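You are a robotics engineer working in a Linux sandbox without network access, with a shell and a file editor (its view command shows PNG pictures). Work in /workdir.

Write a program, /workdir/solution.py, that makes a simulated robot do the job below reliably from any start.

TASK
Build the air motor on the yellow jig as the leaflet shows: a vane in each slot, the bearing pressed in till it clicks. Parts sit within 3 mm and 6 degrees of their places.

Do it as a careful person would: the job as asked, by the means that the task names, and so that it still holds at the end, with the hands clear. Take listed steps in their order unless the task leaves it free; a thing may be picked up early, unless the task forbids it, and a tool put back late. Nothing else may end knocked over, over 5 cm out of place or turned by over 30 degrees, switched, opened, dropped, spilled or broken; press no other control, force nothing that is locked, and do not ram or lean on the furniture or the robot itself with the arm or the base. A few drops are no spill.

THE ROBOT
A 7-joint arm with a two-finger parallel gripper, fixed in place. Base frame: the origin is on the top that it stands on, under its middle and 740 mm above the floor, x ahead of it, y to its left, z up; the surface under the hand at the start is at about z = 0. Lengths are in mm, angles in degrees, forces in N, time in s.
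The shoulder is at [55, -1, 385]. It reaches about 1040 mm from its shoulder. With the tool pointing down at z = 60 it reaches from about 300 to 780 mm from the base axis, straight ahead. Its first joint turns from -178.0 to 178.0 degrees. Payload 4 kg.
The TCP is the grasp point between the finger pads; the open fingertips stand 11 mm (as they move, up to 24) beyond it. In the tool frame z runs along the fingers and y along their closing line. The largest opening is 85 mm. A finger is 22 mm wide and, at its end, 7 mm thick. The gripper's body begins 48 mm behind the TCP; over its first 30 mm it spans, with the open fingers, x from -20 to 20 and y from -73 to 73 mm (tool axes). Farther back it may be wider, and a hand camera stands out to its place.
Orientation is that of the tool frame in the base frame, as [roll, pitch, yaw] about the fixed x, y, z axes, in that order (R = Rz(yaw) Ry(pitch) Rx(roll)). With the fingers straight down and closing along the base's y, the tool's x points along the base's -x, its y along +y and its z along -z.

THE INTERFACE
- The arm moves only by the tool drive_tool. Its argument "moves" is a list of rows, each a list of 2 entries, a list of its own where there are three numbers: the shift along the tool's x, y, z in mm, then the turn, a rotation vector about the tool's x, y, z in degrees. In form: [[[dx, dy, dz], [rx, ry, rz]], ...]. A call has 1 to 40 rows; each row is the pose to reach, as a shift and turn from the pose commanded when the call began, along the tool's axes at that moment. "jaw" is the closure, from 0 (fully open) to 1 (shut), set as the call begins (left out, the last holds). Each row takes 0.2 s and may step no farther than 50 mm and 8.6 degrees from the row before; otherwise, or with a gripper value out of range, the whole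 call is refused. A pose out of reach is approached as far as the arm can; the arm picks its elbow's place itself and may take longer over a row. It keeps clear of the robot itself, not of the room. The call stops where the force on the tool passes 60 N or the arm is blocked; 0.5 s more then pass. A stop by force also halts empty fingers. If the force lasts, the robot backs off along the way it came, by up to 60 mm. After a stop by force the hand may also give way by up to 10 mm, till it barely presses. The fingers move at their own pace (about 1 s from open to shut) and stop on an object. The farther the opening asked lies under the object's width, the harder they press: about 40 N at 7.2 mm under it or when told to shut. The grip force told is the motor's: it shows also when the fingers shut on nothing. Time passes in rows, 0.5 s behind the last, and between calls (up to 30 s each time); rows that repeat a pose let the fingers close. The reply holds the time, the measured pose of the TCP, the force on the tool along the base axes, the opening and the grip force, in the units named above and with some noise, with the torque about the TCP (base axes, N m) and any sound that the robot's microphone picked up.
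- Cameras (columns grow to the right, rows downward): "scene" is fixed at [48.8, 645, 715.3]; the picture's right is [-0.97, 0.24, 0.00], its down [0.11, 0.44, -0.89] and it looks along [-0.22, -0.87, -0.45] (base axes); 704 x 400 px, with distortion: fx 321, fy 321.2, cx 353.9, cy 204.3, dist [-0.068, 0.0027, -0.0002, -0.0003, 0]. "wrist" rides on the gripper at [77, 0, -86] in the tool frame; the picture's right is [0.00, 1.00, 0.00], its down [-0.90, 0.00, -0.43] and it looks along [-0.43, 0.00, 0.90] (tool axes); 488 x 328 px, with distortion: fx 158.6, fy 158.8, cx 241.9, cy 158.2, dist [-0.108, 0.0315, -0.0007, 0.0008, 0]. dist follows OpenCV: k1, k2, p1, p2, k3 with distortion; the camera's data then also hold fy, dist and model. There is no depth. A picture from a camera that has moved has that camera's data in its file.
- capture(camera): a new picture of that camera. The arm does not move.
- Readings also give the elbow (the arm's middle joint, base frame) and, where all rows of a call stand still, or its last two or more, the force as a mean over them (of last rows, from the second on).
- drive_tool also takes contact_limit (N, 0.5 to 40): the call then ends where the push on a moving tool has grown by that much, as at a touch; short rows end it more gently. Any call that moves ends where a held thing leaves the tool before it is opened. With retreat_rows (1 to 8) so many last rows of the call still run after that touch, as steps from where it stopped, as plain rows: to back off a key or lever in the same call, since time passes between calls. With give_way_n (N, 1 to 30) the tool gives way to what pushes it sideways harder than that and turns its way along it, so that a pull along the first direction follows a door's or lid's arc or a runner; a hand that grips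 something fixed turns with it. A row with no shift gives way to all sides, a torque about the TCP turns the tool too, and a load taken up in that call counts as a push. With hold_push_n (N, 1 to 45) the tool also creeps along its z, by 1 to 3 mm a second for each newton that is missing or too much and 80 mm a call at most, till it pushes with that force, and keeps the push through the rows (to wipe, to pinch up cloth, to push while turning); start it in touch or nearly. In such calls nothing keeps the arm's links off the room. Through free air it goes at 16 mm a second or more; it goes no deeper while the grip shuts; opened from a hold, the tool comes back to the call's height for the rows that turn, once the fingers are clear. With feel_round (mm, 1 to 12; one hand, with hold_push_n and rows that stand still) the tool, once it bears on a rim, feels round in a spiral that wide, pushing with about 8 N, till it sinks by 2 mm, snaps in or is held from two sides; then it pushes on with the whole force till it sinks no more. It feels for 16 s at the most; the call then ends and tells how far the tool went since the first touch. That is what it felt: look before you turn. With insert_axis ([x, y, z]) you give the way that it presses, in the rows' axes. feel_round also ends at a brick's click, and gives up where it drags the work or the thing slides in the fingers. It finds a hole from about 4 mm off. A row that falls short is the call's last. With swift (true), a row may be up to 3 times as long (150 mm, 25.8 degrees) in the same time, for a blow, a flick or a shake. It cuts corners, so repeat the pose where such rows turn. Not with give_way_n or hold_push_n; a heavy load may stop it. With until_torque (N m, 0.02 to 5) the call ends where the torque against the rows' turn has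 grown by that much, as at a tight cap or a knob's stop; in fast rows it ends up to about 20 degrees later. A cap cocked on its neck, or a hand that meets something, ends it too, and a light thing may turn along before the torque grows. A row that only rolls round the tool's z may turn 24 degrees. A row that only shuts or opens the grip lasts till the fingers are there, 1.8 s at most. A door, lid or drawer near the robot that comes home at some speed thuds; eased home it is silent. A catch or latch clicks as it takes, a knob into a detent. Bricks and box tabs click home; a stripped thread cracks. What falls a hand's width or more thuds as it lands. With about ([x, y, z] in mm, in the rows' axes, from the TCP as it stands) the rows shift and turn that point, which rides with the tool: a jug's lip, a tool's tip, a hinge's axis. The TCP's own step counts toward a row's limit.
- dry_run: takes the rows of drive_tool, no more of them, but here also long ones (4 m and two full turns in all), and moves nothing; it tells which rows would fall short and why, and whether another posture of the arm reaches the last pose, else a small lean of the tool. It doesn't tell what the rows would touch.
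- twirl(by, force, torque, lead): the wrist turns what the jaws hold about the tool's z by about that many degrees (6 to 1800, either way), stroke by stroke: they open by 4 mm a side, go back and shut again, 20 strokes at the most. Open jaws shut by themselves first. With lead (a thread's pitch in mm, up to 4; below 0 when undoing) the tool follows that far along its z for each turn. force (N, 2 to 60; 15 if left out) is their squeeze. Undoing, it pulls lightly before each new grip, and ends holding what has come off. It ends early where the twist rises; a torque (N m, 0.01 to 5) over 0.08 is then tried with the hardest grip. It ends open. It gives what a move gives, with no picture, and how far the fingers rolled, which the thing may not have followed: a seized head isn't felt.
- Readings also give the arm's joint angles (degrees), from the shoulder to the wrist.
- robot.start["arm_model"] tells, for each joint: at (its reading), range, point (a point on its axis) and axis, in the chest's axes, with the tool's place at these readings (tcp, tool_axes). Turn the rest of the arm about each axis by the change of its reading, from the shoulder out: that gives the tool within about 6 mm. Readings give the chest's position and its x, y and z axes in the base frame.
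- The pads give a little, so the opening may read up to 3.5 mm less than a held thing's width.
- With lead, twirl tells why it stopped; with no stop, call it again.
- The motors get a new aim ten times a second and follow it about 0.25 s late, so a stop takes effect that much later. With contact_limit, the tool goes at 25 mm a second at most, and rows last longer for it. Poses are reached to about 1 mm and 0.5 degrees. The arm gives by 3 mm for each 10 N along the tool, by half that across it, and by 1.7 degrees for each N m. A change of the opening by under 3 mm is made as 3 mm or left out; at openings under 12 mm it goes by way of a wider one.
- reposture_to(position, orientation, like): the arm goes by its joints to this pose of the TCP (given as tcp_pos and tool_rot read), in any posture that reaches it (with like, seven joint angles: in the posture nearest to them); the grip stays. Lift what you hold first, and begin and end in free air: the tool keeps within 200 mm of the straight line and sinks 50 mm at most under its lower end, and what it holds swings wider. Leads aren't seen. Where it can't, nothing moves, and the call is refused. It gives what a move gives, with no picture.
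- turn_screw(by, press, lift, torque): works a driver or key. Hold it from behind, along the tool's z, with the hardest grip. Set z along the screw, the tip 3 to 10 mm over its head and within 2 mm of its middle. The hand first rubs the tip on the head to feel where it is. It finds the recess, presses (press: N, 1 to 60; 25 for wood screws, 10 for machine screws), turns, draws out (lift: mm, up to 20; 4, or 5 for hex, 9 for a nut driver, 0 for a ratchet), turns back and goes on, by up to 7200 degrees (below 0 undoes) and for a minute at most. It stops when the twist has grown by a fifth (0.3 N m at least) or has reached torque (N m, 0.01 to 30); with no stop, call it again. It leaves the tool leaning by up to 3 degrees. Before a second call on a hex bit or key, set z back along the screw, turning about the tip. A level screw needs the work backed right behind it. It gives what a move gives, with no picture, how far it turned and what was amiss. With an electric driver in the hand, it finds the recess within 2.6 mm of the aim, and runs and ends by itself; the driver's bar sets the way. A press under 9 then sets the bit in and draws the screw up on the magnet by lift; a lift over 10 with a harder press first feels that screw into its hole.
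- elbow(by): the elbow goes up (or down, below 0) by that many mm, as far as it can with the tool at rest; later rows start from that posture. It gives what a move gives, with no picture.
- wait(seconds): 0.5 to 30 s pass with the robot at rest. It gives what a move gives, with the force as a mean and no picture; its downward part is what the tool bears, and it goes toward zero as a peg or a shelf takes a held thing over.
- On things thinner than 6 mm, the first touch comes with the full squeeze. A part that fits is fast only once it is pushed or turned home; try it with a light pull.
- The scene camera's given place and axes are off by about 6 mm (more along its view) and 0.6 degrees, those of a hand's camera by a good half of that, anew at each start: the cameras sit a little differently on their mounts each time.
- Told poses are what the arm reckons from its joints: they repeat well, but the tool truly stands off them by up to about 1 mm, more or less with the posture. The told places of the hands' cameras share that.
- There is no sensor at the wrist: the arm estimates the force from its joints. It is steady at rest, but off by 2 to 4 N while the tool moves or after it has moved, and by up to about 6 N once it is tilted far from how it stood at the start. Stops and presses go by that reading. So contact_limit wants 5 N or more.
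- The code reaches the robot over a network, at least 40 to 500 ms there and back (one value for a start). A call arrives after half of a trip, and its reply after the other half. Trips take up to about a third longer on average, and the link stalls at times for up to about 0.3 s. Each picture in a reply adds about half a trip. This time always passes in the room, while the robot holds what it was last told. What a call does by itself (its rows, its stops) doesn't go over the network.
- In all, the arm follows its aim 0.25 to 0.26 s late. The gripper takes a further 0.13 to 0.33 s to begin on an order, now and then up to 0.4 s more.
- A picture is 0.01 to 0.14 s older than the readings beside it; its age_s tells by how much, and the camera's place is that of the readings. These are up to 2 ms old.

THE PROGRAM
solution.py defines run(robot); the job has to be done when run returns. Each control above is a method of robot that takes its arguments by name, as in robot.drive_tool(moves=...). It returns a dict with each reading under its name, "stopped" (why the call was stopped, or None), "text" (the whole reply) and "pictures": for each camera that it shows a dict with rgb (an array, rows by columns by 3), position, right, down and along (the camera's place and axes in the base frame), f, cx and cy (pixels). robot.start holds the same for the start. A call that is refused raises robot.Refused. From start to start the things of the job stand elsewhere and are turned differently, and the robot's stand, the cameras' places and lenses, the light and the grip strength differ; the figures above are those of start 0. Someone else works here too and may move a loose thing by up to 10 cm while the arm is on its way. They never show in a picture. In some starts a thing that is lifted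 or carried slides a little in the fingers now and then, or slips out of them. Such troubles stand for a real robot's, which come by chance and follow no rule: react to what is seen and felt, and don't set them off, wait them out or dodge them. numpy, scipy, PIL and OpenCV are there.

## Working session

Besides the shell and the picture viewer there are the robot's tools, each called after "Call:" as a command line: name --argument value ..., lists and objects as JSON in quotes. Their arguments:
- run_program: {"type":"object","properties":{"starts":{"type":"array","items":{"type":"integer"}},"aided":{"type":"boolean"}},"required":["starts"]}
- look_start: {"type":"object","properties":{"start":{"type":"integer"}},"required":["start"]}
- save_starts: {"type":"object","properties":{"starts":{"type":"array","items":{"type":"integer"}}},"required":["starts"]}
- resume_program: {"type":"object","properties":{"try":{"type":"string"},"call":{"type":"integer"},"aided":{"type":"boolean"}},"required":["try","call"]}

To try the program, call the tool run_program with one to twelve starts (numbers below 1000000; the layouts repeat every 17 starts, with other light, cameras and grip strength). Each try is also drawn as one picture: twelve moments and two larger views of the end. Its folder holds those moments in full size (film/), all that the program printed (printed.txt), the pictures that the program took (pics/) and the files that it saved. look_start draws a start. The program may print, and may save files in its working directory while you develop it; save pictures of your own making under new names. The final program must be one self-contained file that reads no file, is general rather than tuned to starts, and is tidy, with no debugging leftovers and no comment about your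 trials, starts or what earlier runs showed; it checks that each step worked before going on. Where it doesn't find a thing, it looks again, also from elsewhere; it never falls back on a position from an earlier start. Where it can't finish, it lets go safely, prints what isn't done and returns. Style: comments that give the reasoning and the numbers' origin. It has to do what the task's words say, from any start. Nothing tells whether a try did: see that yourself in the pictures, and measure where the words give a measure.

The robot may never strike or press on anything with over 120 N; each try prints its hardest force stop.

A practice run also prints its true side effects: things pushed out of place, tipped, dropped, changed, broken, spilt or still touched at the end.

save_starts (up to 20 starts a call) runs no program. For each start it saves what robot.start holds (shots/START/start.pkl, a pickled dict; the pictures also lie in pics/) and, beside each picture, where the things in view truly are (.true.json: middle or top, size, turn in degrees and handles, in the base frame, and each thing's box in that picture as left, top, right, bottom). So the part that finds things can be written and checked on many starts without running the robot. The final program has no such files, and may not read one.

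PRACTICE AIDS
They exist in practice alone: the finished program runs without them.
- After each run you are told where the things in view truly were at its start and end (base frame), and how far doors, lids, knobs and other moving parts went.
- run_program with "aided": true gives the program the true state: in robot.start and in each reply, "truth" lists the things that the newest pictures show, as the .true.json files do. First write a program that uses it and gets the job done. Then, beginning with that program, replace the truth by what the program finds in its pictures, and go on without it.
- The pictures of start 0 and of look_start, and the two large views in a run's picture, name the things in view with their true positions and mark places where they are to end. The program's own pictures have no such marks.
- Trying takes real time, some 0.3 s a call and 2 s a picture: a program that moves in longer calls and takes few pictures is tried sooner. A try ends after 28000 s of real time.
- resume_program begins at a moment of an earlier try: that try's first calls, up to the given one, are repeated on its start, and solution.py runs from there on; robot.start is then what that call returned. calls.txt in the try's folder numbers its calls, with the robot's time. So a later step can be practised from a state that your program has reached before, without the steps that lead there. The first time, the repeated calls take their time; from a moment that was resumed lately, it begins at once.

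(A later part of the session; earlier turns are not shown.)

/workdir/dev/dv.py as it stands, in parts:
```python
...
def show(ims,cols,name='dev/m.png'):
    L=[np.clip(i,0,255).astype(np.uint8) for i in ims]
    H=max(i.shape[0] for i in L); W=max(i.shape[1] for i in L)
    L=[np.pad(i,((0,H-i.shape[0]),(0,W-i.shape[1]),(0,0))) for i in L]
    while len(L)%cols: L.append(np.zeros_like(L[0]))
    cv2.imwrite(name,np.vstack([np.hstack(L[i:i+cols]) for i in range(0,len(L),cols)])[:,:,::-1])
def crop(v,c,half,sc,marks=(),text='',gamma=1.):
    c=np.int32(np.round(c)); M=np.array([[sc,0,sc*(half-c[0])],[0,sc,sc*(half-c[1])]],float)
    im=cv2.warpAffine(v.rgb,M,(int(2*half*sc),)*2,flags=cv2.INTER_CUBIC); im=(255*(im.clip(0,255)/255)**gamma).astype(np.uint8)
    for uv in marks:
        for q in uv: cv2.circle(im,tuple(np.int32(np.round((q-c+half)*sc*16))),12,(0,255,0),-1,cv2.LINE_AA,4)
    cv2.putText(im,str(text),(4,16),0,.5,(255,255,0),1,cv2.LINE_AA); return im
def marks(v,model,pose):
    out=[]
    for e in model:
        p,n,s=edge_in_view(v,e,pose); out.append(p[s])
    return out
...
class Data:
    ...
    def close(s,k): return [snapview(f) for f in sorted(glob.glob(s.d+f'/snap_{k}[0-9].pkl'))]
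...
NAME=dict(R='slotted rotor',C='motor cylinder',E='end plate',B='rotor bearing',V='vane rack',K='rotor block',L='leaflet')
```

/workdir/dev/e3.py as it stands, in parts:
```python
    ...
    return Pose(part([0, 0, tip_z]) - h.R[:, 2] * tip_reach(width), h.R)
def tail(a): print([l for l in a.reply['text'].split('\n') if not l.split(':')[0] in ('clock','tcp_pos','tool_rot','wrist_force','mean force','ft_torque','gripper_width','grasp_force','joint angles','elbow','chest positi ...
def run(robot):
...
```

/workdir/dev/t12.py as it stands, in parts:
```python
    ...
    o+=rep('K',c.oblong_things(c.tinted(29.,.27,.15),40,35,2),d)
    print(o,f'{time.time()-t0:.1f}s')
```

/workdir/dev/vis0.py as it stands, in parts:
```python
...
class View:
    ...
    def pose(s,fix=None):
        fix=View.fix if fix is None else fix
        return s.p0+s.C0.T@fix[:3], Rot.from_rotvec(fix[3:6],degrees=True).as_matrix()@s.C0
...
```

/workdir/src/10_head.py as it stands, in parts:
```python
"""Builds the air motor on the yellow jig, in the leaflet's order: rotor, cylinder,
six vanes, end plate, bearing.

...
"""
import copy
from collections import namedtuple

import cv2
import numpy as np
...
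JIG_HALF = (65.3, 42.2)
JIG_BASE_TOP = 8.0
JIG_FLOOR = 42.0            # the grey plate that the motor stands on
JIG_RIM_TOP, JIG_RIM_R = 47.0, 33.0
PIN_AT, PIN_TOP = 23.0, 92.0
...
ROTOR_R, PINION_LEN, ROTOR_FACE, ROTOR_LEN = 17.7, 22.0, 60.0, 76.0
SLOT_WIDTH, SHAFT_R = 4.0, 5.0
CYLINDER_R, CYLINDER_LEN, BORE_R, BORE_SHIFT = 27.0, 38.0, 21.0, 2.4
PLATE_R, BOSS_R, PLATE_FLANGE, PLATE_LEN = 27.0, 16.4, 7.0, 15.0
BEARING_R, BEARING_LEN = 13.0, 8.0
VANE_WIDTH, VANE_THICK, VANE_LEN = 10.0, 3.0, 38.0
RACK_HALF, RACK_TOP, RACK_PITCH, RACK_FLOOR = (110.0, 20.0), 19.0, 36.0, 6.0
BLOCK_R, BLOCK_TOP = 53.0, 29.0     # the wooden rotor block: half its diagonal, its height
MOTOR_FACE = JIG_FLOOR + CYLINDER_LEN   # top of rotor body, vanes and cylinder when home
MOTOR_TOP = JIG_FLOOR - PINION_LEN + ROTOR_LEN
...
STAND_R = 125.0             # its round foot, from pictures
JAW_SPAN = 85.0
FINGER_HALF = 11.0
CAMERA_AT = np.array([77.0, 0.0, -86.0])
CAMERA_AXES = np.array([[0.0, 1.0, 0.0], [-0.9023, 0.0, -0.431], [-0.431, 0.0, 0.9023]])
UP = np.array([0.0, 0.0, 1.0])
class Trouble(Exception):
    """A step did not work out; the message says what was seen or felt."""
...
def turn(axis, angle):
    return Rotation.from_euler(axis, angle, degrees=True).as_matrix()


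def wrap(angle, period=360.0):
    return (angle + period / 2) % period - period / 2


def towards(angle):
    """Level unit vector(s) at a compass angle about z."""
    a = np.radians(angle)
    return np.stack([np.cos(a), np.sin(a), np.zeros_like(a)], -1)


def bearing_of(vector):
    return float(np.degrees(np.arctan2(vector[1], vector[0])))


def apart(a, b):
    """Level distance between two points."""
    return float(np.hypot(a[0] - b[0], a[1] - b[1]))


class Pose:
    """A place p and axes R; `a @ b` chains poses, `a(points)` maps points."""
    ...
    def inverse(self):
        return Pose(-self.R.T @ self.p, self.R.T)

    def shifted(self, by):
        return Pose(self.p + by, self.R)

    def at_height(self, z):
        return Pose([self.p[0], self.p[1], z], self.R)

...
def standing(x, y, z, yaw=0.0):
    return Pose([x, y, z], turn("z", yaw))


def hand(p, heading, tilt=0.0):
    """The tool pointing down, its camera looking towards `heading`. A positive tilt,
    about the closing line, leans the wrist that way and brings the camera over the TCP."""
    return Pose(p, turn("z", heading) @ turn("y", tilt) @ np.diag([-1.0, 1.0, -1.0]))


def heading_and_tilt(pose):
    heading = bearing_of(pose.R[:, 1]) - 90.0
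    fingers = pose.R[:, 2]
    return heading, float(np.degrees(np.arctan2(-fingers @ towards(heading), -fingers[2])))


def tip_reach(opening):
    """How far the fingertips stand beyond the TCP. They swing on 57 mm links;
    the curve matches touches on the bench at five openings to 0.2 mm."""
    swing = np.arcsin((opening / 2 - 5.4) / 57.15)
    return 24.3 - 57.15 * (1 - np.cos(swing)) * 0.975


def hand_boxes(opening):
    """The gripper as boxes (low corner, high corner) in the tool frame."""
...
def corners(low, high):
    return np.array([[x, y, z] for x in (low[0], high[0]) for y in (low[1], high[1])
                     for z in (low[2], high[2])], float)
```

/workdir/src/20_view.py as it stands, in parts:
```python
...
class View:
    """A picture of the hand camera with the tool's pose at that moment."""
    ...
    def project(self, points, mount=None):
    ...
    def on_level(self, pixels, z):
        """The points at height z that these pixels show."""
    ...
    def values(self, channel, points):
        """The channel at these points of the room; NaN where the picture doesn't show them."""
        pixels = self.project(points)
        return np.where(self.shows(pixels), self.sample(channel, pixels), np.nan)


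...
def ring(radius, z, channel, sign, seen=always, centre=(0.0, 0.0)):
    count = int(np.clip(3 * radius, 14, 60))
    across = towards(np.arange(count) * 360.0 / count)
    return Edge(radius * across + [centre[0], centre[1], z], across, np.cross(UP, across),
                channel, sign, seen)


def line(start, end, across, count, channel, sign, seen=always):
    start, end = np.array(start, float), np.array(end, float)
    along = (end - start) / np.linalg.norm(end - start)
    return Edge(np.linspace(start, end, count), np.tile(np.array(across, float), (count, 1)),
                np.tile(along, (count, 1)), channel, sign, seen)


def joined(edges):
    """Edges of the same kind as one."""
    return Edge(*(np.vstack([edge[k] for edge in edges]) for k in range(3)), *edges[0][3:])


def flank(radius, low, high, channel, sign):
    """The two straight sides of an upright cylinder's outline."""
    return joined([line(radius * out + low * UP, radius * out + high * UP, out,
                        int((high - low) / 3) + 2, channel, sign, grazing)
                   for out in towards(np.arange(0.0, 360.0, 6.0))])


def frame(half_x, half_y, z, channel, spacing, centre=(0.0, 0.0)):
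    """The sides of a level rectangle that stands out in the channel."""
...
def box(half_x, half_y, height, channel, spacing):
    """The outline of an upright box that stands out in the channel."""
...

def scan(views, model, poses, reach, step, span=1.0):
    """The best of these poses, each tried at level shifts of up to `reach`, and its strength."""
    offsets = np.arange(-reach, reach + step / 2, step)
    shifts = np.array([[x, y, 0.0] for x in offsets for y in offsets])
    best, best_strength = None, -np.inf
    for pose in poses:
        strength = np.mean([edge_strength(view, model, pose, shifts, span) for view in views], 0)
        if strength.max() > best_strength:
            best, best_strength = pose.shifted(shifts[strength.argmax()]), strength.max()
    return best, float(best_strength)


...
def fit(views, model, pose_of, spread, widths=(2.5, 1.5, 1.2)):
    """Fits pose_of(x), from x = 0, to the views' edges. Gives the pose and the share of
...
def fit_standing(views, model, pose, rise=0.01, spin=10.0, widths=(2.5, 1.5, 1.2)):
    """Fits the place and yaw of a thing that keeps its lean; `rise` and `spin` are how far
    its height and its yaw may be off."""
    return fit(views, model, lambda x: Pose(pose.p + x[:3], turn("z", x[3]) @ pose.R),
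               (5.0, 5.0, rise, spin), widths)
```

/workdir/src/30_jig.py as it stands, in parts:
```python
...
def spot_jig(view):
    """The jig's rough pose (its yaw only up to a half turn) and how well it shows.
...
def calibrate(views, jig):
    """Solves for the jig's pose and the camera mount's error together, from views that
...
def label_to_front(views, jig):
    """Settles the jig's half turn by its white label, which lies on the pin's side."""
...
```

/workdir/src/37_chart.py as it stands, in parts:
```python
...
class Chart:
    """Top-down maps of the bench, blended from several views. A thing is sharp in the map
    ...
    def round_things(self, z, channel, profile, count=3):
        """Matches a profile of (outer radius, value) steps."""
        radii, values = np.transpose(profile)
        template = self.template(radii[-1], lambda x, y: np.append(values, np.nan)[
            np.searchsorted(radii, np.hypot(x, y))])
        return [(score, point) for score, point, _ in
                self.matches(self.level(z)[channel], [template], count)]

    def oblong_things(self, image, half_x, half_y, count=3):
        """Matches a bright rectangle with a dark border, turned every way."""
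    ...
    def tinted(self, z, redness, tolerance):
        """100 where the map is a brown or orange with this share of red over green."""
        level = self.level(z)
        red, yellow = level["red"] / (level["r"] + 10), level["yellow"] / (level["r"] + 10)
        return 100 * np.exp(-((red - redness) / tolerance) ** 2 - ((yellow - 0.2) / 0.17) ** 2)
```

View /workdir/dev/m.png

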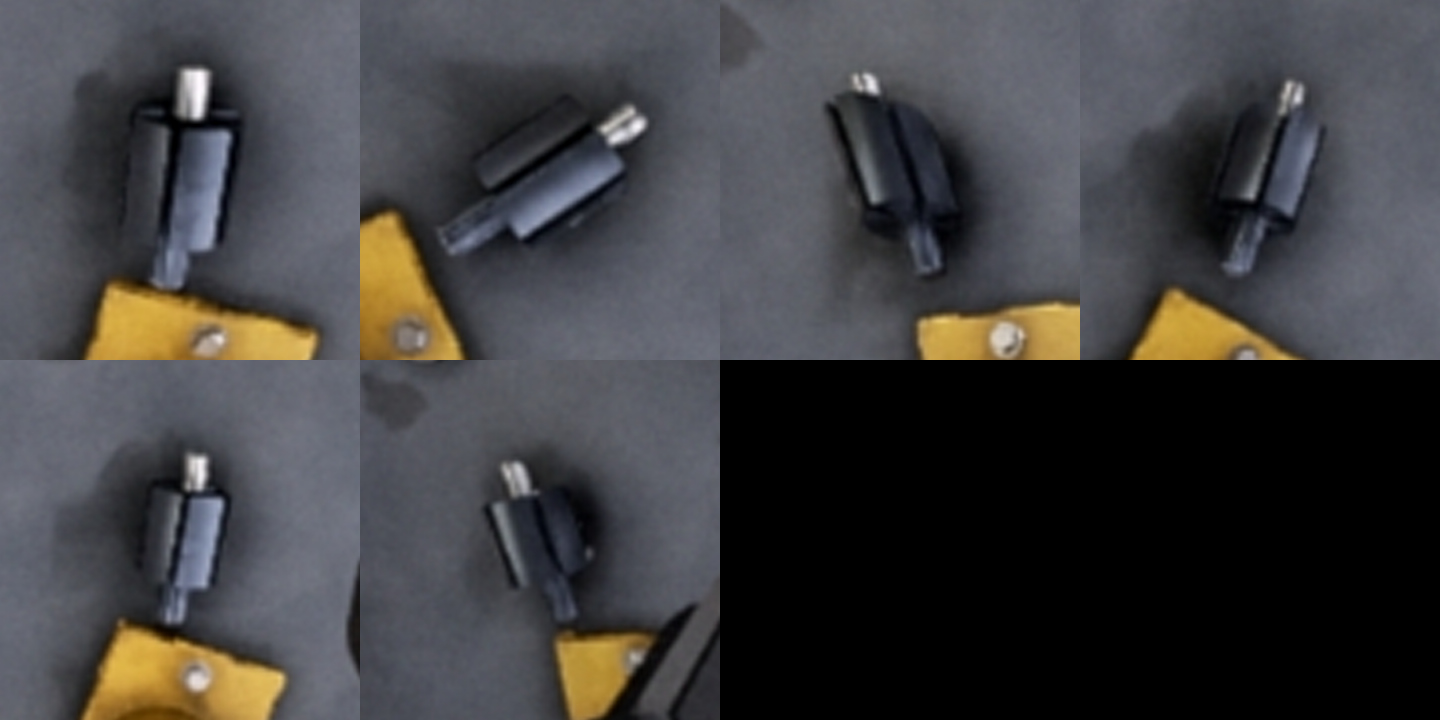

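```bash
cd /workdir; python3 - <<'E'
import re
p='src/20_view.py'; s=open(p).read()
s=s.replace('''def scan(views, model, poses, reach, step, span=1.0):
    """The best of these poses, each tried at level shifts of up to `reach`, and its strength."""
    offsets = np.arange(-reach, reach + step / 2, step)
    shifts = np.array([[x, y, 0.0] for x in offsets for y in offsets])
''','''def scan(views, model, poses, reach, step, span=1.0, axes=np.eye(3)[:2]):
    """The best of these poses, each shifted by up to `reach` along two axes, and its strength."""
    offsets = np.arange(-reach, reach + step / 2, step)
    shifts = np.array([[u, v] for u in offsets for v in offsets]) @ axes
''')
s+='''

def fit_free(views, model, pose, pivot, shift=(5.0, 5.0, 5.0), swing=(10.0, 10.0, 10.0)):
    """Fits shifts along the thing's own axes, and turns about them at the height `pivot`."""
    lever = Pose(pivot * UP)
    return fit(views, model, lambda x: pose @ lever @ Pose(
        x[:3], Rotation.from_rotvec(x[3:], degrees=True).as_matrix()) @ lever.inverse(),
        np.r_[shift, swing])
'''
open(p,'w').write(s)
p='src/10_head.py'; s=open(p).read()
s=s.replace('''import copy
from collections import namedtuple
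''','''from collections import namedtuple
from functools import lru_cache
''')
s=s.replace('''BLOCK_R, BLOCK_TOP = 53.0, 29.0     # the wooden rotor block: half its diagonal, its height
''','''BLOCK_HALF, BLOCK_TOP = (40.0, 35.0), 29.0      # a wooden block that the job doesn't need
''')
s=s.replace('''def hand(p, heading, tilt=0.0):''','''def lying(p, direction, roll):
    """A part on its side, its top end pointing in that compass direction."""
    return Pose(p, turn("z", direction) @ turn("y", 90.0) @ turn("z", roll))


def is_lying(pose):
    return pose.R[2, 2] < 0.5


def hand(p, heading, tilt=0.0):''')
open(p,'w').write(s)
E
cat > src/35_parts.py <<'E'


# ---------------------------------------------------------------- the parts' looks

def slot_sides():
    """For both walls of each of the rotor's six slots: its way out and the way to that wall."""
    return [(out, s * np.cross(UP, out)) for out in towards(np.arange(0.0, 360.0, 60.0))
            for s in (-1, 1)]


def rotor_face_model():
    """The slots in the rotor's face and the bright end of its shaft. Seen from about 30
    degrees off its axis, machined faces are bright and slots and bores are dark.
    In the blue channel a slot is still dark when it has its orange vane."""
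    def past_shaft(points, across, eye):
        seen = np.full(len(points), eye[2] > ROTOR_LEN)
        for z in np.linspace(ROTOR_FACE, ROTOR_LEN, 5):
            sight = points + (eye - points) * (z - ROTOR_FACE) / (eye[2] - ROTOR_FACE)
            seen &= np.hypot(sight[:, 0], sight[:, 1]) > SHAFT_R + 1.0
        return seen

    walls = []
    for out, side in slot_sides():
        start = side * SLOT_WIDTH / 2 + ROTOR_FACE * UP
        walls.append(line(start + 9.0 * out, start + 16.0 * out, side, 5, "b", 1, past_shaft))
    return [joined(walls), ring(SHAFT_R - 0.7, ROTOR_LEN, "grey", -1)]


def lying_rotor_model():
    """The slots along the rotor's side, the ends of its body and its bright shaft."""
    def in_front(points, across, eye):
        sight = (eye - points)[:, :2]
        return (sight * points[:, :2]).sum(1) > 0.5 * ROTOR_R * np.linalg.norm(sight, axis=1)

    lips = []
    for out, side in slot_sides():
        start = side * SLOT_WIDTH / 2 + out * (ROTOR_R - 0.3)
        lips.append(line(start + (PINION_LEN + 3) * UP, start + (ROTOR_FACE - 3) * UP, side,
                         8, "grey", 1, in_front))
    return [joined(lips), flank(SHAFT_R, ROTOR_FACE + 4, ROTOR_LEN - 1, "grey", -1),
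            ring(ROTOR_R, PINION_LEN, "grey", 0, in_front), ring(ROTOR_R, ROTOR_FACE, "grey", 0, in_front),
            ring(SHAFT_R - 0.3, ROTOR_LEN, "grey", 0, facing), flank(6.3, 1.0, 12.0, "grey", 0)]


def dowel_hole(z, channel):
    return ring(2.2, z, channel, 1, centre=(0.0, -PIN_AT))


ROTOR_EDGES = rotor_face_model()
LYING_ROTOR_EDGES = lying_rotor_model()
CYLINDER_EDGES = [ring(CYLINDER_R - 0.2, CYLINDER_LEN, "grey", -1),
                  ring(BORE_R, CYLINDER_LEN, "grey", 1, centre=(0.0, BORE_SHIFT)),
                  dowel_hole(CYLINDER_LEN, "grey")]
PLATE_EDGES = [ring(PLATE_R, PLATE_FLANGE, "red", -1, turned_away),
               ring(PLATE_R, PLATE_FLANGE, "r", -1, facing),
               ring(BOSS_R, PLATE_LEN, "r", -1), ring(13.35, PLATE_LEN, "r", 1),
               ring(5.0, PLATE_FLANGE, "red", 1, turned_away), dowel_hole(PLATE_FLANGE, "red")]
BEARING_EDGES = [ring(radius, BEARING_LEN, "r", sign)
                 for radius, sign in ((12.9, -1), (10.74, 1), (7.6, -1), (5.2, 1))]
VANE_EDGES = [box(VANE_WIDTH / 2, VANE_THICK / 2, VANE_LEN, "warm", 1.5)]
RACK_SLOTS = [standing((k - 2.5) * RACK_PITCH, 0.0, RACK_FLOOR, 90.0) for k in range(6)]
RACK_EDGES = [frame(*RACK_HALF, RACK_TOP, "warm", 3.0)]
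E
cat > dev/t15.py <<'E'
exec(open('dev/dv.py').read())
d=Data(9); t=d.T[NAME['R']]
c=Chart(d.survey,d.jig); P=c.round_things(18.,'grey',[(4.5,180),(6,100),(12,50)],4)[0][1]+18*UP
V=d.close('R'); ims=[]
for VV in (V,V[:1],V[1:]):
    t0=time.time()
    poses=[lying(P-68*towards(a),a,r) for a in range(0,360,6) for r in range(0,60,15)]
    p,s=scan(VV,LYING_ROTOR_EDGES,poses,6,2,1.5)
    q,sh=fit_free(VV,LYING_ROTOR_EDGES,p,40,(2,2,5),(5,5,10))
    print(s,sh,q([0,0,38]).round(1),q.R[:,2].round(2),bearing_of(q.R[:,2]),time.time()-t0)
    ims+=[crop(v,v.project(np.array(t['centre'],float)),40,4,marks(v,LYING_ROTOR_EDGES,q)) for v in VV]
show(ims,4)
for n in range(17):
    d=Data(n); t=d.T[NAME['R']]; c=np.array(t['centre'],float); z=t['foot_top_z'][0]; V=d.close('R')
    p,s=scan(V,ROTOR_EDGES,[standing(c[0]+1,c[1]-1,z,y) for y in range(0,60,6)],10,1)
    q,sh=fit_free(V,ROTOR_EDGES,p,60)
    r,sh2=fit_standing(V,ROTOR_EDGES,p)
    P=V[0].on_level(V[0].project(c+38*UP),18.)[0]
    p,s2=scan(V,LYING_ROTOR_EDGES,[lying(P-68*towards(a),a,r) for a in range(0,360,12) for r in range(0,60,15)],6,2,1.5)
    q2,sh3=fit_free(V,LYING_ROTOR_EDGES,p,40,(2,2,5),(5,5,10))
    print(n,f's{s:.1f} free {sh:.2f} lean {np.degrees(np.arccos(q.R[2,2])):.1f} z {q.p[2]-z:.1f} | level {sh2:.2f}',(r.p-c)[:2].round(1),f'{wrap(r.yaw-t["yaw"],60):.1f} | as lying s{s2:.1f} {sh3:.2f}')
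E
python3 dev/t15.py
```

```text
6.611149672623519 0.7087912087912088 [ 589.9 -278.8   18.6] [ 0.83 -0.56 -0.05] -34.02079311527515 1.604715347290039
6.906360626220703 0.7252747252747253 [ 587.9 -277.8   15.6] [ 0.82 -0.56 -0.11] -34.12063341504424 0.725297212600708
6.315938719026335 0.7802197802197802 [ 589.8 -278.5   19.4] [ 0.83 -0.56 -0.05] -34.02639393682075 0.7248356342315674
0 s3.1 free 0.50 lean 4.6 z -0.3 | level 0.48 [-0.5 -0.6] 0.5 | as lying s2.9 0.32
1 s4.0 free 0.61 lean 4.2 z -1.1 | level 0.60 [ 0.3 -0.7] 1.7 | as lying s2.8 0.35
2 s5.9 free 0.70 lean 5.8 z -1.0 | level 0.66 [-0.7  0.1] -0.4 | as lying s3.9 0.35
3 s8.8 free 0.89 lean 4.4 z 0.8 | level 0.86 [-0. -0.] 0.1 | as lying s3.2 0.35
4 s4.2 free 0.60 lean 3.7 z 2.0 | level 0.53 [ 0.1 -0.1] -1.8 | as lying s3.5 0.33
5 s3.8 free 0.61 lean 5.0 z -0.4 | level 0.52 [ 1.  -0.9] -3.8 | as lying s3.3 0.36
6 s3.9 free 0.54 lean 3.3 z -1.7 | level 0.51 [-0.1  1.6] 0.9 | as lying s3.7 0.38
7 s5.1 free 0.72 lean 3.2 z -3.1 | level 0.55 [-1.6 -0.8] 1.5 | as lying s3.2 0.25
8 s8.2 free 0.90 lean 2.3 z -0.3 | level 0.90 [0.7 0.1] -0.0 | as lying s3.5 0.34
9 s1.9 free 0.35 lean 5.4 z 3.2 | level 0.29 [-6.6  9.4] 26.0 | as lying s5.6 0.70
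10 s6.0 free 0.68 lean 4.6 z -0.6 | level 0.64 [-0.2  0.1] -0.8 | as lying s4.2 0.37
11 s4.3 free 0.65 lean 5.7 z -5.2 | level 0.51 [-0.5  0.3] 0.4 | as lying s3.1 0.28
12 s3.2 free 0.55 lean 5.8 z 1.0 | level 0.48 [-0.8 -0.4] 0.4 | as lying s3.3 0.40
13 s6.9 free 0.88 lean 3.0 z -0.3 | level 0.88 [-0.5  0.2] -0.1 | as lying s3.0 0.30
14 s3.8 free 0.61 lean 5.1 z 3.3 | level 0.52 [-0.8 -0.2] 1.1 | as lying s3.6 0.30
15 s5.0 free 0.68 lean 3.6 z -2.8 | level 0.59 [-0.3 -0.5] 0.8 | as lying s3.2 0.32
16 s3.9 free 0.47 lean 2.7 z -5.1 | level 0.45 [-0.9 -0.3] 4.2 | as lying s3.5 0.32
```

View /workdir/dev/m.png

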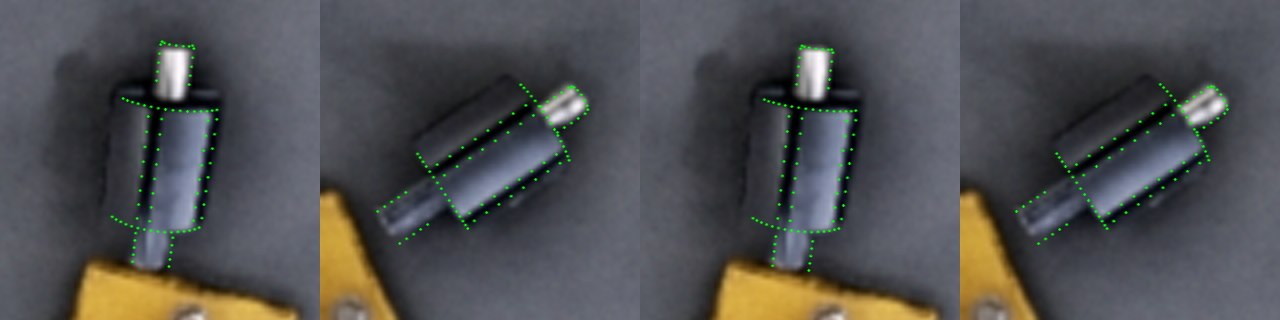

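```bash
cd /workdir; cat > src/36_kinds.py <<'E'


# ---------------------------------------------------------------- the parts, and how to hold them

# A way to hold a part: its width there, the opening on the way to it, the height in the part
# of the fingertips' lowest corner, how much higher their edge may cross the part's axis when
# the hand leans, and the headings in the part's frame that it can be held from.
Hold = namedtuple("Hold", "width opening height slack headings")
# The same for a part on its side: how far under its axis that corner goes, and where along it.
SideHold = namedtuple("SideHold", "width opening depth height")
Grip = namedtuple("Grip", "width opening pose cost")    # pose: the tool's, in the part's frame
ALL_ROUND = range(0, 360, 15)


@dataclass(eq=False)
class Kind:
    name: str
    edges: list
    period: int         # the turn after which it fits again
    sections: tuple     # (radius, top) of the cylinders that it consists of
    home: float         # the height of its underside when it is built in
    release: float      # ... and when the fingers let go of it
    holds: tuple        # the best one first
    side_edges: list = None
    side_hold: SideHold = None

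    @property
    def length(self):
        return self.sections[-1][1]

    def edges_for(self, pose):
        return self.side_edges if is_lying(pose) else self.edges


# The fingers have to end above the jig's rim (47) for the rotor and the cylinder, above the
# plate's boss (95) for the bearing and above the shaft (96) for a vane. So a vane is let go
# 9 deep in its slot and drops the rest of the way, and the bearing is only started by hand.
ROTOR = Kind("rotor", ROTOR_EDGES, 60, ((ROTOR_R, ROTOR_FACE), (SHAFT_R, ROTOR_LEN)),
             JIG_FLOOR - PINION_LEN, JIG_FLOOR - PINION_LEN,
             (Hold(35.4, 56, 34, 8, ALL_ROUND), Hold(35.4, 46, 42, 4, ALL_ROUND)),
             LYING_ROTOR_EDGES, SideHold(35.4, 52, 12.0, 50.0))
CYLINDER = Kind("cylinder", CYLINDER_EDGES, 360, ((CYLINDER_R, CYLINDER_LEN),), JIG_FLOOR, JIG_FLOOR,
                (Hold(54, 74, 14, 8, ALL_ROUND), Hold(54, 64, 22, 4, ALL_ROUND)))
VANE = Kind("vane", VANE_EDGES, 180, ((VANE_WIDTH / 2, VANE_LEN),), JIG_FLOOR, MOTOR_FACE - 9,
            (Hold(VANE_WIDTH, 26, 28, 2, (90, 270)), Hold(VANE_THICK, 18, 28, 2, (0, 180))),
            VANE_EDGES, SideHold(VANE_WIDTH, 20, 1.2, 34.5))
PLATE = Kind("end plate", PLATE_EDGES, 360, ((PLATE_R, PLATE_FLANGE), (BOSS_R, PLATE_LEN)),
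             MOTOR_FACE, MOTOR_FACE, (Hold(32.8, 46, 8, 2, ALL_ROUND), Hold(54, 68, 1.5, 2, ALL_ROUND)))
BEARING = Kind("bearing", BEARING_EDGES, 30, ((BEARING_R, BEARING_LEN),),
               MOTOR_FACE + PLATE_FLANGE, MOTOR_FACE + PLATE_LEN - 2.5,
               (Hold(26, 40, 3, 1.5, ALL_ROUND), Hold(26, 33, 3, 1.5, ALL_ROUND)))


def by_corner(corner, side, heading, lean, width):
    """The tool's pose that has a corner of the fingertips at this point: that towards the
    heading for side = 1, the other for side = -1."""
    axes = hand((0, 0, 0), heading, lean).R
    return Pose(corner - axes @ [-side * FINGER_HALF, 0.0, tip_reach(width)], axes)


def upright_grips(kind):
    """The hand leans about its closing line, so that the pads stay flat on the part."""
    for rank, hold in enumerate(kind.holds):
        for lean in (0, 10, -10, 20, -20, 30, -30, 40, -40, 50):
            side, slope = np.copysign(1, lean), np.radians(abs(lean))
            out = min(FINGER_HALF * np.cos(slope), hold.slack / max(np.tan(slope), 1e-3))
            for heading in hold.headings:
                corner = side * out * towards(heading) + hold.height * UP
                yield Grip(hold.width, hold.opening, by_corner(corner, side, heading, lean, hold.width),
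                           3.0 * rank + (lean / 15.0) ** 2)


def side_grips(kind, pose):
    """Grips on a lying part. With the hand leaning towards the part's top end, the turn that
    stands the part up leaves the hand leaning the other way, still above the work."""
    hold, sky = kind.side_hold, bearing_of(pose.R[2])
    for lean in (30, 45, 60, 75, 90, 105, 120):
        # Beyond the upright, the fingertips' other corner is the lower one.
        side, height = (-1, hold.height) if lean <= 90 else (1, hold.height - 2 * FINGER_HALF)
        corner = -hold.depth * towards(sky) + height * UP
        for way, heading in ((1, sky), (-1, sky + 180.0)):
            yield Grip(hold.width, hold.opening,
                       by_corner(corner, way * side, heading, way * lean, hold.width),
                       ((lean - 90) / 25.0) ** 2)


def grips_on(kind, pose):
    return list(side_grips(kind, pose) if is_lying(pose) else upright_grips(kind))


# ---------------------------------------------------------------- keeping clear

# Something to keep clear of: a rectangle, grown by a radius, and all that lies under its top.
Solid = namedtuple("Solid", "pose half radius top")


def post(pose, radius, top):
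    return Solid(pose, (0.0, 0.0), radius, top)


def solids_of(kind, pose):
    if is_lying(pose):
        radius = kind.sections[0][0]
        middle = standing(*pose(kind.length / 2 * UP), bearing_of(pose.R[:, 2]))
        return [Solid(middle, (kind.length / 2, radius), 0.0, min(radius, middle.p[2]))]
    if kind is VANE:
        return [Solid(pose, (VANE_WIDTH / 2, VANE_THICK / 2), 0.0, VANE_LEN)]
    return [post(pose, radius, top) for radius, top in kind.sections]


def gap(points, solids):
    """The least room beside the points. Over a solid a millimetre counts as eight,
    because the fingers have to work just above the bench and the motor."""
    least = np.inf
    for solid in solids:
        local = (points - solid.pose.p) @ solid.pose.R
        beyond = np.maximum(np.abs(local[:, :2]) - solid.half, 0.0)
        least = min(least, np.maximum(np.hypot(*beyond.T) - solid.radius,
                                      8.0 * (local[:, 2] - solid.top)).min())
    return least


@lru_cache(maxsize=None)
def hand_points(*openings):
    """Points all through the hand at these openings, with its camera and the wrist."""
    camera, wrist = ((35, -45, -120), (102, 45, -64)), ((-50, -50, -340), (50, 50, -110))
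    points = []
    for low, high in [camera, wrist] + [box for w in openings for box in hand_boxes(w)]:
        spacing = 4.0 + max(10.0 - high[2], 0.0) / 8      # finest at the fingertips
        lines = [np.linspace(a, b, int((b - a) / spacing) + 2) for a, b in zip(low, high)]
        points.append(np.stack(np.meshgrid(*lines), -1).reshape(-1, 3))
    return np.vstack(points)
E
cat > src/40_arm.py <<'E'


# ---------------------------------------------------------------- the arm

SHOULDER = np.array([60.0, 0.0, 385.0])     # from the arm model, as are the lengths below
SAFE_Z = MOTOR_TOP + 10.0                   # nothing on the bench but the leaflet is this high


def twist_of(pose):
    """About the angle of the last joint: 0 with the camera looking at the robot."""
    return wrap(heading_and_tilt(pose)[0] - bearing_of(pose.p - SHOULDER) - 180.0)


def strain(pose):
    """How awkward a pose is for the arm; infinite if it is out of reach. The wrist, 310 behind
    the TCP, gets from 243 to 735 from the shoulder, and the last joint to 175 degrees.
    The margins leave the elbow some play."""
    stretch, twist = np.linalg.norm(pose([0.0, 0.0, -310.0]) - SHOULDER), twist_of(pose)
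    if not 265.0 < stretch < 718.0 or abs(twist) > 145.0:
        return np.inf
    return (twist / 80.0) ** 2 + max(stretch - 680.0, 300.0 - stretch, 0.0) / 15.0


def within_reach(pose):
    return np.isfinite(strain(pose))


def viewpoint(point, distance, twist, tilt, ahead=0.0):
    """The tool's pose that has a point at this distance from the camera, `ahead` degrees
    past the picture's middle towards the fingers."""
    heading = bearing_of(point - SHOULDER) + 180.0 + twist
    axes = hand((0, 0, 0), heading, tilt).R
    ray = turn("y", -ahead) @ CAMERA_AXES[2]
    return Pose(point - axes @ (CAMERA_AT + distance * ray), axes)


def rows(start, goal, step, spin=None):
    """Poses from start to goal, along an arc round the robot so as not to cut close to it.
    `spin` picks the way round for the heading."""
    if spin is None:
        spin = wrap(heading_and_tilt(goal)[0] - heading_and_tilt(start)[0])
    lean = Rotation.from_matrix(start.R.T @ turn("z", -spin) @ goal.R).as_rotvec(degrees=True)
    swing = wrap(bearing_of(goal.p - SHOULDER) - bearing_of(start.p - SHOULDER))
    first, last = start.p - SHOULDER, turn("z", -swing) @ (goal.p - SHOULDER)
    way = np.hypot(np.linalg.norm(last - first),
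                   np.radians(swing) * max(np.hypot(*first[:2]), np.hypot(*last[:2])))
    count = int(max(way / step, (abs(spin) + np.linalg.norm(lean)) / 8.0)) + 1
    return [Pose(SHOULDER + turn("z", s * swing) @ (first + s * (last - first)),
                 turn("z", s * spin) @ start.R @ Rotation.from_rotvec(s * lean, degrees=True).as_matrix())
            for s in np.arange(1, count + 1) / count]


class Arm:
    """Moves the robot by poses in the base frame and keeps its latest readings."""

    def __init__(self, robot):
        self.robot = robot
        self.mount = np.zeros(6)
        self.load = np.zeros((0, 3))    # the corners of what is held, in the tool frame
        self.note(robot.start)
        self.aim = self.pose            # the commanded pose, which rows count from

    def note(self, reply):
        self.reply = reply
        self.opening = reply["gripper_width"]
        self.pose = Pose(reply["tcp_pos"],
                         Rotation.from_euler("xyz", reply["tool_rot"], degrees=True).as_matrix())

    def drive(self, poses, **options):
        """Runs rows through these poses. Tells whether it came to the last one."""
        # 20 rows turn by less than a half turn, so their rotation vectors don't wrap.
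        for first in range(0, len(poses), 20):
            part = poses[first:first + 20]
            steps = [self.aim.inverse() @ pose for pose in part]
            self.note(self.robot.drive_tool(
                moves=[[s.p.tolist(), Rotation.from_matrix(s.R).as_rotvec(degrees=True).tolist()]
                       for s in steps], **options))
            miss = part[-1].inverse() @ self.pose
            if (self.reply["stopped"] or np.linalg.norm(miss.p) > 2.5
                    or Rotation.from_matrix(miss.R).magnitude() > np.radians(2.0)):
                if 'contact_limit' not in options or 'touch' not in (self.reply["stopped"] or ''): log('  short:', miss.p, (self.reply["stopped"] or '')[:90], self.reply['joint angles'], self.reply.get('heard', ''))  # dev
                self.aim = self.pose
                return False
            self.aim = part[-1]
        return True

    def move(self, goal, step=20.0, **options):
        """Goes to a pose nearby; a last still row lets the arm come to rest."""
        return self.drive(rows(self.aim, goal, step) + [goal], **options)

    def raised(self, pose, floor=SAFE_Z):
        """The pose, lifted if need be till the hand and its load are above the floor."""
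        lowest = pose(np.vstack([hand_points(0.0), self.load]))[:, 2].min()
        return pose.shifted(max(floor - lowest, 0.0) * UP)

    def travel(self, goal, floor=SAFE_Z, **options):
        """Goes up, across and down to a pose, with the last joint kept off its stops."""
        up, over = self.raised(self.aim, floor), self.raised(goal, floor)
        last_joint = self.reply["joint angles"][6]
        spin = (twist_of(goal) - last_joint - wrap(twist_of(up) - last_joint)
                + wrap(bearing_of(over.p - SHOULDER) - bearing_of(up.p - SHOULDER)))
        across = [self.raised(pose, floor) for pose in rows(up, over, 35.0, spin)]
        if not self.drive(rows(self.aim, up, 25.0) + across + rows(over, goal, 25.0) + [goal], **options):
            raise Trouble("the arm stopped on its way")

    def lower(self, goal, limit=7.0):
        """Goes down to a pose but stops at a touch. Tells how far above it the tool is."""
        self.drive(rows(self.aim, goal, 5.0) + [goal], contact_limit=limit)
        return self.pose.p[2] - goal.p[2]

    def lift(self, by):
        return self.move(self.aim.shifted(by * UP))

    def feel_round(self, radius, push):
        """Lets the hand search for a hole under what it holds, and push it in."""
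        self.drive([self.aim] * 2, hold_push_n=push, feel_round=radius,
                   insert_axis=(-self.aim.R[2]).tolist())
        log('  felt:', [l for l in self.reply['text'].split('\n') if 'since' in l or 'feel' in l or 'felt' in l][:1])  # dev
        self.aim = self.pose

    def jaws(self, opening):
        self.drive([self.aim], jaw=closure(opening))

    def look(self):
        picture = self.robot.capture(camera="wrist")["pictures"]["wrist"]
        return View(picture, self.pose.p, self.opening, self.mount)


def closure(opening):
    return float(np.clip(1 - opening / JAW_SPAN, 0, 1))
E
cat > src/50_setup.py <<'E'


# ---------------------------------------------------------------- getting one's bearings

def search_jig(arm):
    """The jig's rough pose: from the first picture, else from a sweep round the robot.
    The sweep keeps the starting height and stays near the robot, where there is room."""
    def views():
        yield View(arm.robot.start["pictures"]["wrist"], arm.pose.p, arm.opening, arm.mount)
        azimuth, height = bearing_of(arm.pose.p - SHOULDER), max(arm.pose.p[2], 300.0)
        side = -np.sign(azimuth) or 1.0
        for swing in (25, 0, 50, -25, 75, -50, 100, 125):
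            outward = azimuth + side * swing
            twist = np.copysign(90.0, arm.reply["joint angles"][6])  # the picture's width lies outward
            arm.travel(hand(SHOULDER + 400.0 * towards(outward), outward + 180.0 + twist).at_height(height))
            yield arm.look()

    for view in views():
        jig, strength = spot_jig(view)
        if strength > 6.0:      # the jig scores about 8, other yellow things under 4
            return jig
    raise Trouble("the yellow jig is not to be seen")


def measure_jig(arm, rough):
    """Calibrates the camera on the jig and gives the jig's pose. Looks from all round, near
    and far, straight and aslant, keep the mount's shift and its turn apart."""
    side = np.copysign(1.0, arm.reply["joint angles"][6])
    views = []
    for twist, distance, tilt, ahead in ((135, 270, 0, -15), (135, 205, 20, 0), (90, 205, 0, -25),
                                         (45, 205, 0, 5), (0, 210, -15, -5), (-45, 260, 0, -30),
                                         (-90, 205, 20, 0), (-135, 205, 0, 5)):
        pose = arm.raised(viewpoint(rough([0, 0, 30]), distance, side * twist, tilt, ahead))
        if within_reach(pose):
            # The way to the first of them may lead over the leaflet, so it keeps its height.
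            arm.travel(pose, SAFE_Z if views else arm.aim.p[2] - 30.0)
            views.append(arm.look())
    if len(views) < 4:
        raise Trouble("the arm can't look at the jig from enough sides")
    jig, arm.mount, share = calibrate(views, rough)
    log('jig', jig.p, round(jig.yaw, 1), 'mount', arm.mount, 'share %.2f' % share)  # dev
    if share < 0.6:
        raise Trouble("the pictures of the jig don't agree")
    return label_to_front(views, jig)


def look_down_on(arm, point, distance):
    """A picture from about straight above a point, or from the nearest place within reach."""
    outward = towards(bearing_of(point - SHOULDER))
    for shift in sorted(range(-300, 301, 30), key=abs):
        for tilt, ahead in ((15, -10), (25, 0), (0, -20), (-10, -25)):
            pose = viewpoint(point + shift * outward, distance, 0.0, tilt, ahead)
            if within_reach(pose) and apart(pose.p, SHOULDER) > 260.0:
                arm.travel(pose)
                return arm.look()
    raise Trouble("the arm can't look at the bench")
E
cat > src/60_bench.py <<'E'


# ---------------------------------------------------------------- what is where

# Places in the jig's frame to look down on. From 280 mm a picture covers 800 by 550 and shows
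# the bearing 15 pixels wide. The second round looks from in between and farther out.
SURVEYS = ([(-220, 60), (-220, -170), (-20, -170), (-20, 80), (180, 80), (180, -170), (360, -150), (360, 80)],
           [(-300, 120), (-120, -50), (-150, -280), (80, -280), (80, -50), (80, 130), (280, -40),
            (300, -280), (440, -40)])


class Bench:
    """Knows where things were last seen, looks for them, and says which poses are free."""

    def __init__(self, arm):
        self.arm = arm
        self.jig = measure_jig(arm, search_jig(arm))
        self.built = {}                 # kind: its pose in the motor
        self.guesses = {}               # kind: where it may be, the likeliest pose first
        self.racked = list(range(6))    # the rack's slots that still hold a vane
        self.survey(SURVEYS[0])

    def survey(self, spots):
        """Charts the bench. The profiles are the parts' brightness from the middle outward."""
        chart = Chart([look_down_on(self.arm, self.jig([x, y, 0.0]), 280.0) for x, y in spots], self.jig)
        shaft_end = [(4.5, 180), (6, 100), (12, 50)]

        def upright(*looks):
            return [(score, standing(*point)) for score, point in chart.round_things(*looks)]
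        found = {
            ROTOR: upright(ROTOR_LEN, "grey", shaft_end)
            + [(score, lying(point + [SHAFT_R * 1.6 - ROTOR_LEN, 0, ROTOR_R], 0.0, 0.0))
               for score, point in chart.round_things(ROTOR_R, "grey", shaft_end)],
            CYLINDER: upright(CYLINDER_LEN, "grey", [(19, 20), (22, 80), (27, 150), (32, 85)]),
            PLATE: upright(BEARING_LEN, "red", [(27, 100), (35, 0)]),
            BEARING: upright(BEARING_LEN, "r", [(5.2, 30), (7.6, 160), (10.7, 80), (12.9, 160), (16, 90)]),
            VANE: [(score, lying(pose([-VANE_LEN / 2, 0, VANE_THICK / 2]), pose.yaw, 90.0)) for score, pose in
                   chart.oblong_things(chart.tinted(VANE_THICK, 0.45, 0.15), VANE_LEN / 2, VANE_WIDTH / 2)],
            "rack": chart.oblong_things(chart.tinted(RACK_TOP, 0.27, 0.15), *RACK_HALF),
            "block": chart.oblong_things(chart.tinted(BLOCK_TOP, 0.27, 0.15), *BLOCK_HALF)}
        log('survey', {getattr(k, 'name', k): [(round(s, 2), p.p.round().tolist()) for s, p in sorted(v, key=lambda f: -f[0])[:2]] for k, v in found.items() if k not in self.built})  # dev
        self.guesses = {kind: [pose for _, pose in sorted(scored, key=lambda f: -f[0])]
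                        for kind, scored in found.items()}
        self.leaflet = chart.leaflet

    def solids(self, without=None):
        """All that stands on the bench, but for the part whose pose is `without`."""
        jig = self.jig
        solids = [post(Pose(), 5000.0, -1.0), post(Pose(), STAND_R + 15.0, 300.0),
                  Solid(jig, JIG_HALF, 0.0, JIG_BASE_TOP), post(jig, JIG_RIM_R, JIG_RIM_TOP),
                  post(jig @ Pose([0, -PIN_AT, 0]), 1.75, PIN_TOP)]
        solids += [post(jig @ Pose([x, 0, 0]), 8.0, 15.0) for x in (-50, 50)]       # its bolts
        if self.leaflet:    # 420 by 328, leaning back at 54 degrees; grown by 15
            solids.append(Solid(self.leaflet @ Pose(R=turn("x", 54.0)) @ Pose([0, 164, 0]), (210, 164), 15.0, 15.0))
        solids += [Solid(block, BLOCK_HALF, 2.0, BLOCK_TOP + 1) for block in self.guesses["block"][:1]]
        things = [(kind, self.built.get(kind) or pose) for kind in (ROTOR, CYLINDER, PLATE, BEARING)
                  for pose in self.guesses[kind][:1]]
        for rack in self.guesses["rack"][:1]:
            solids.append(Solid(rack, RACK_HALF, 1.0, RACK_TOP + 1))
            things += [(VANE, rack @ RACK_SLOTS[k]) for k in self.racked]
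        for kind, pose in things:
            if without is None or np.linalg.norm(pose.p - without.p) > 1.0:
                solids += solids_of(kind, pose)
        return solids

    def views_of(self, point, count=2):
        """Close pictures of a point from different sides. They are taken about 30 degrees off
        the vertical, as the metal parts mirror the dark gripper when seen from straight above."""
        solids, options = self.solids(), []
        for tilt, ahead in ((0, 3), (10, 13), (-10, -7), (20, 20), (-20, -17), (30, 20), (40, 20)):
            for twist in range(-120, 121, 30):
                poses = (viewpoint(point, d, twist, tilt, ahead) for d in range(160, 400, 10))
                pose = next(p for p in poses if self.arm.raised(p, SAFE_Z - 25.0).p[2] == p.p[2])
                sight = np.linspace(point, pose(CAMERA_AT), 20)[3:]
                if within_reach(pose) and gap(pose(hand_points(JAW_SPAN)), solids) > 30.0:
                    options.append((strain(pose) + abs(tilt) / 5 + 10 * (gap(sight, solids) < 5.0), twist, pose))
        views, twists = [], []
        for _ in range(count if options else 0):
            _, twist, pose = min(options, key=lambda o: o[0] + sum(max(90 - abs(o[1] - t), 0) / 10 for t in twists))
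            self.arm.travel(pose, jaw=0.0)
            views.append(self.arm.look())
            twists.append(twist)
        return views

    def measure(self, kind, guess):
        """The part's pose from close pictures, or None if it isn't within 12 mm of the guess."""
        if kind == "rack":
            views = self.views_of(guess(RACK_TOP * UP))
            poses = [standing(*guess.p, guess.yaw + d) for d in (-4, -2, 0, 2, 4)]
            pose, share = fit_standing(views, RACK_EDGES, scan(views, RACK_EDGES, poses, 12.0, 1.5)[0])
            log('measure rack', pose.p, round(pose.yaw, 1), 'share %.2f' % share)  # dev
            return pose if share > 0.75 else None
        views = self.views_of(guess((kind.length - 8.0) * UP))
        if not views:
            return None
        if is_lying(guess):
            pose, share = measure_lying(views, kind, guess)
        else:
            pose, share = measure_upright(views, kind, guess)
        log('measure', kind.name, pose.p, round(pose.yaw, 1), 'share %.2f' % share, 'lying' * int(is_lying(pose)), truth(views[-1], kind, pose))  # dev
        return pose if share > 0.58 else None

    def locate(self, kind):
        """Measures a thing where it was last seen; if it isn't there, searches the bench anew."""
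        for spots in (None,) + SURVEYS:
            if spots:
                self.survey(spots)
            for guess in self.guesses[kind][:4]:
                pose = self.measure(kind, guess)
                if pose:
                    self.guesses[kind] = [pose]
                    return pose
        raise Trouble("can't find the " + getattr(kind, "name", kind))

    def free_spot(self, near):
        """The place with most room round it, well within reach and close to `near`."""
        solids = self.solids()[1:]
        spots = [self.jig([x, y, 0.0]) for x in range(-200, 301, 20) for y in range(-240, 141, 20)]
        return max((spot for spot in spots if 380.0 < apart(spot, SHOULDER) < 560.0),
                   key=lambda spot: min(gap(spot[None], solids), 90.0) - 0.05 * apart(spot, near))


def measure_upright(views, kind, guess):
    """Scans for the place, then for the yaw, and fits both and the height."""
    x, y, z = guess.p
    poses = [standing(x, y, z + rise, k * kind.period / 8) for k in range(8) for rise in (0.0, JIG_BASE_TOP)]
    pose, _ = scan(views, kind.edges, poses, 12.0, 1.5)
    pose, _ = scan(views, kind.edges, [standing(*pose.p, yaw) for yaw in range(0, kind.period, 5)], 1.5, 0.75)
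    pose, share = fit_standing(views, kind.edges, pose, rise=4.0)
    if abs(pose.p[2]) < 3.0:    # on the bench, which settles its height better than pictures do
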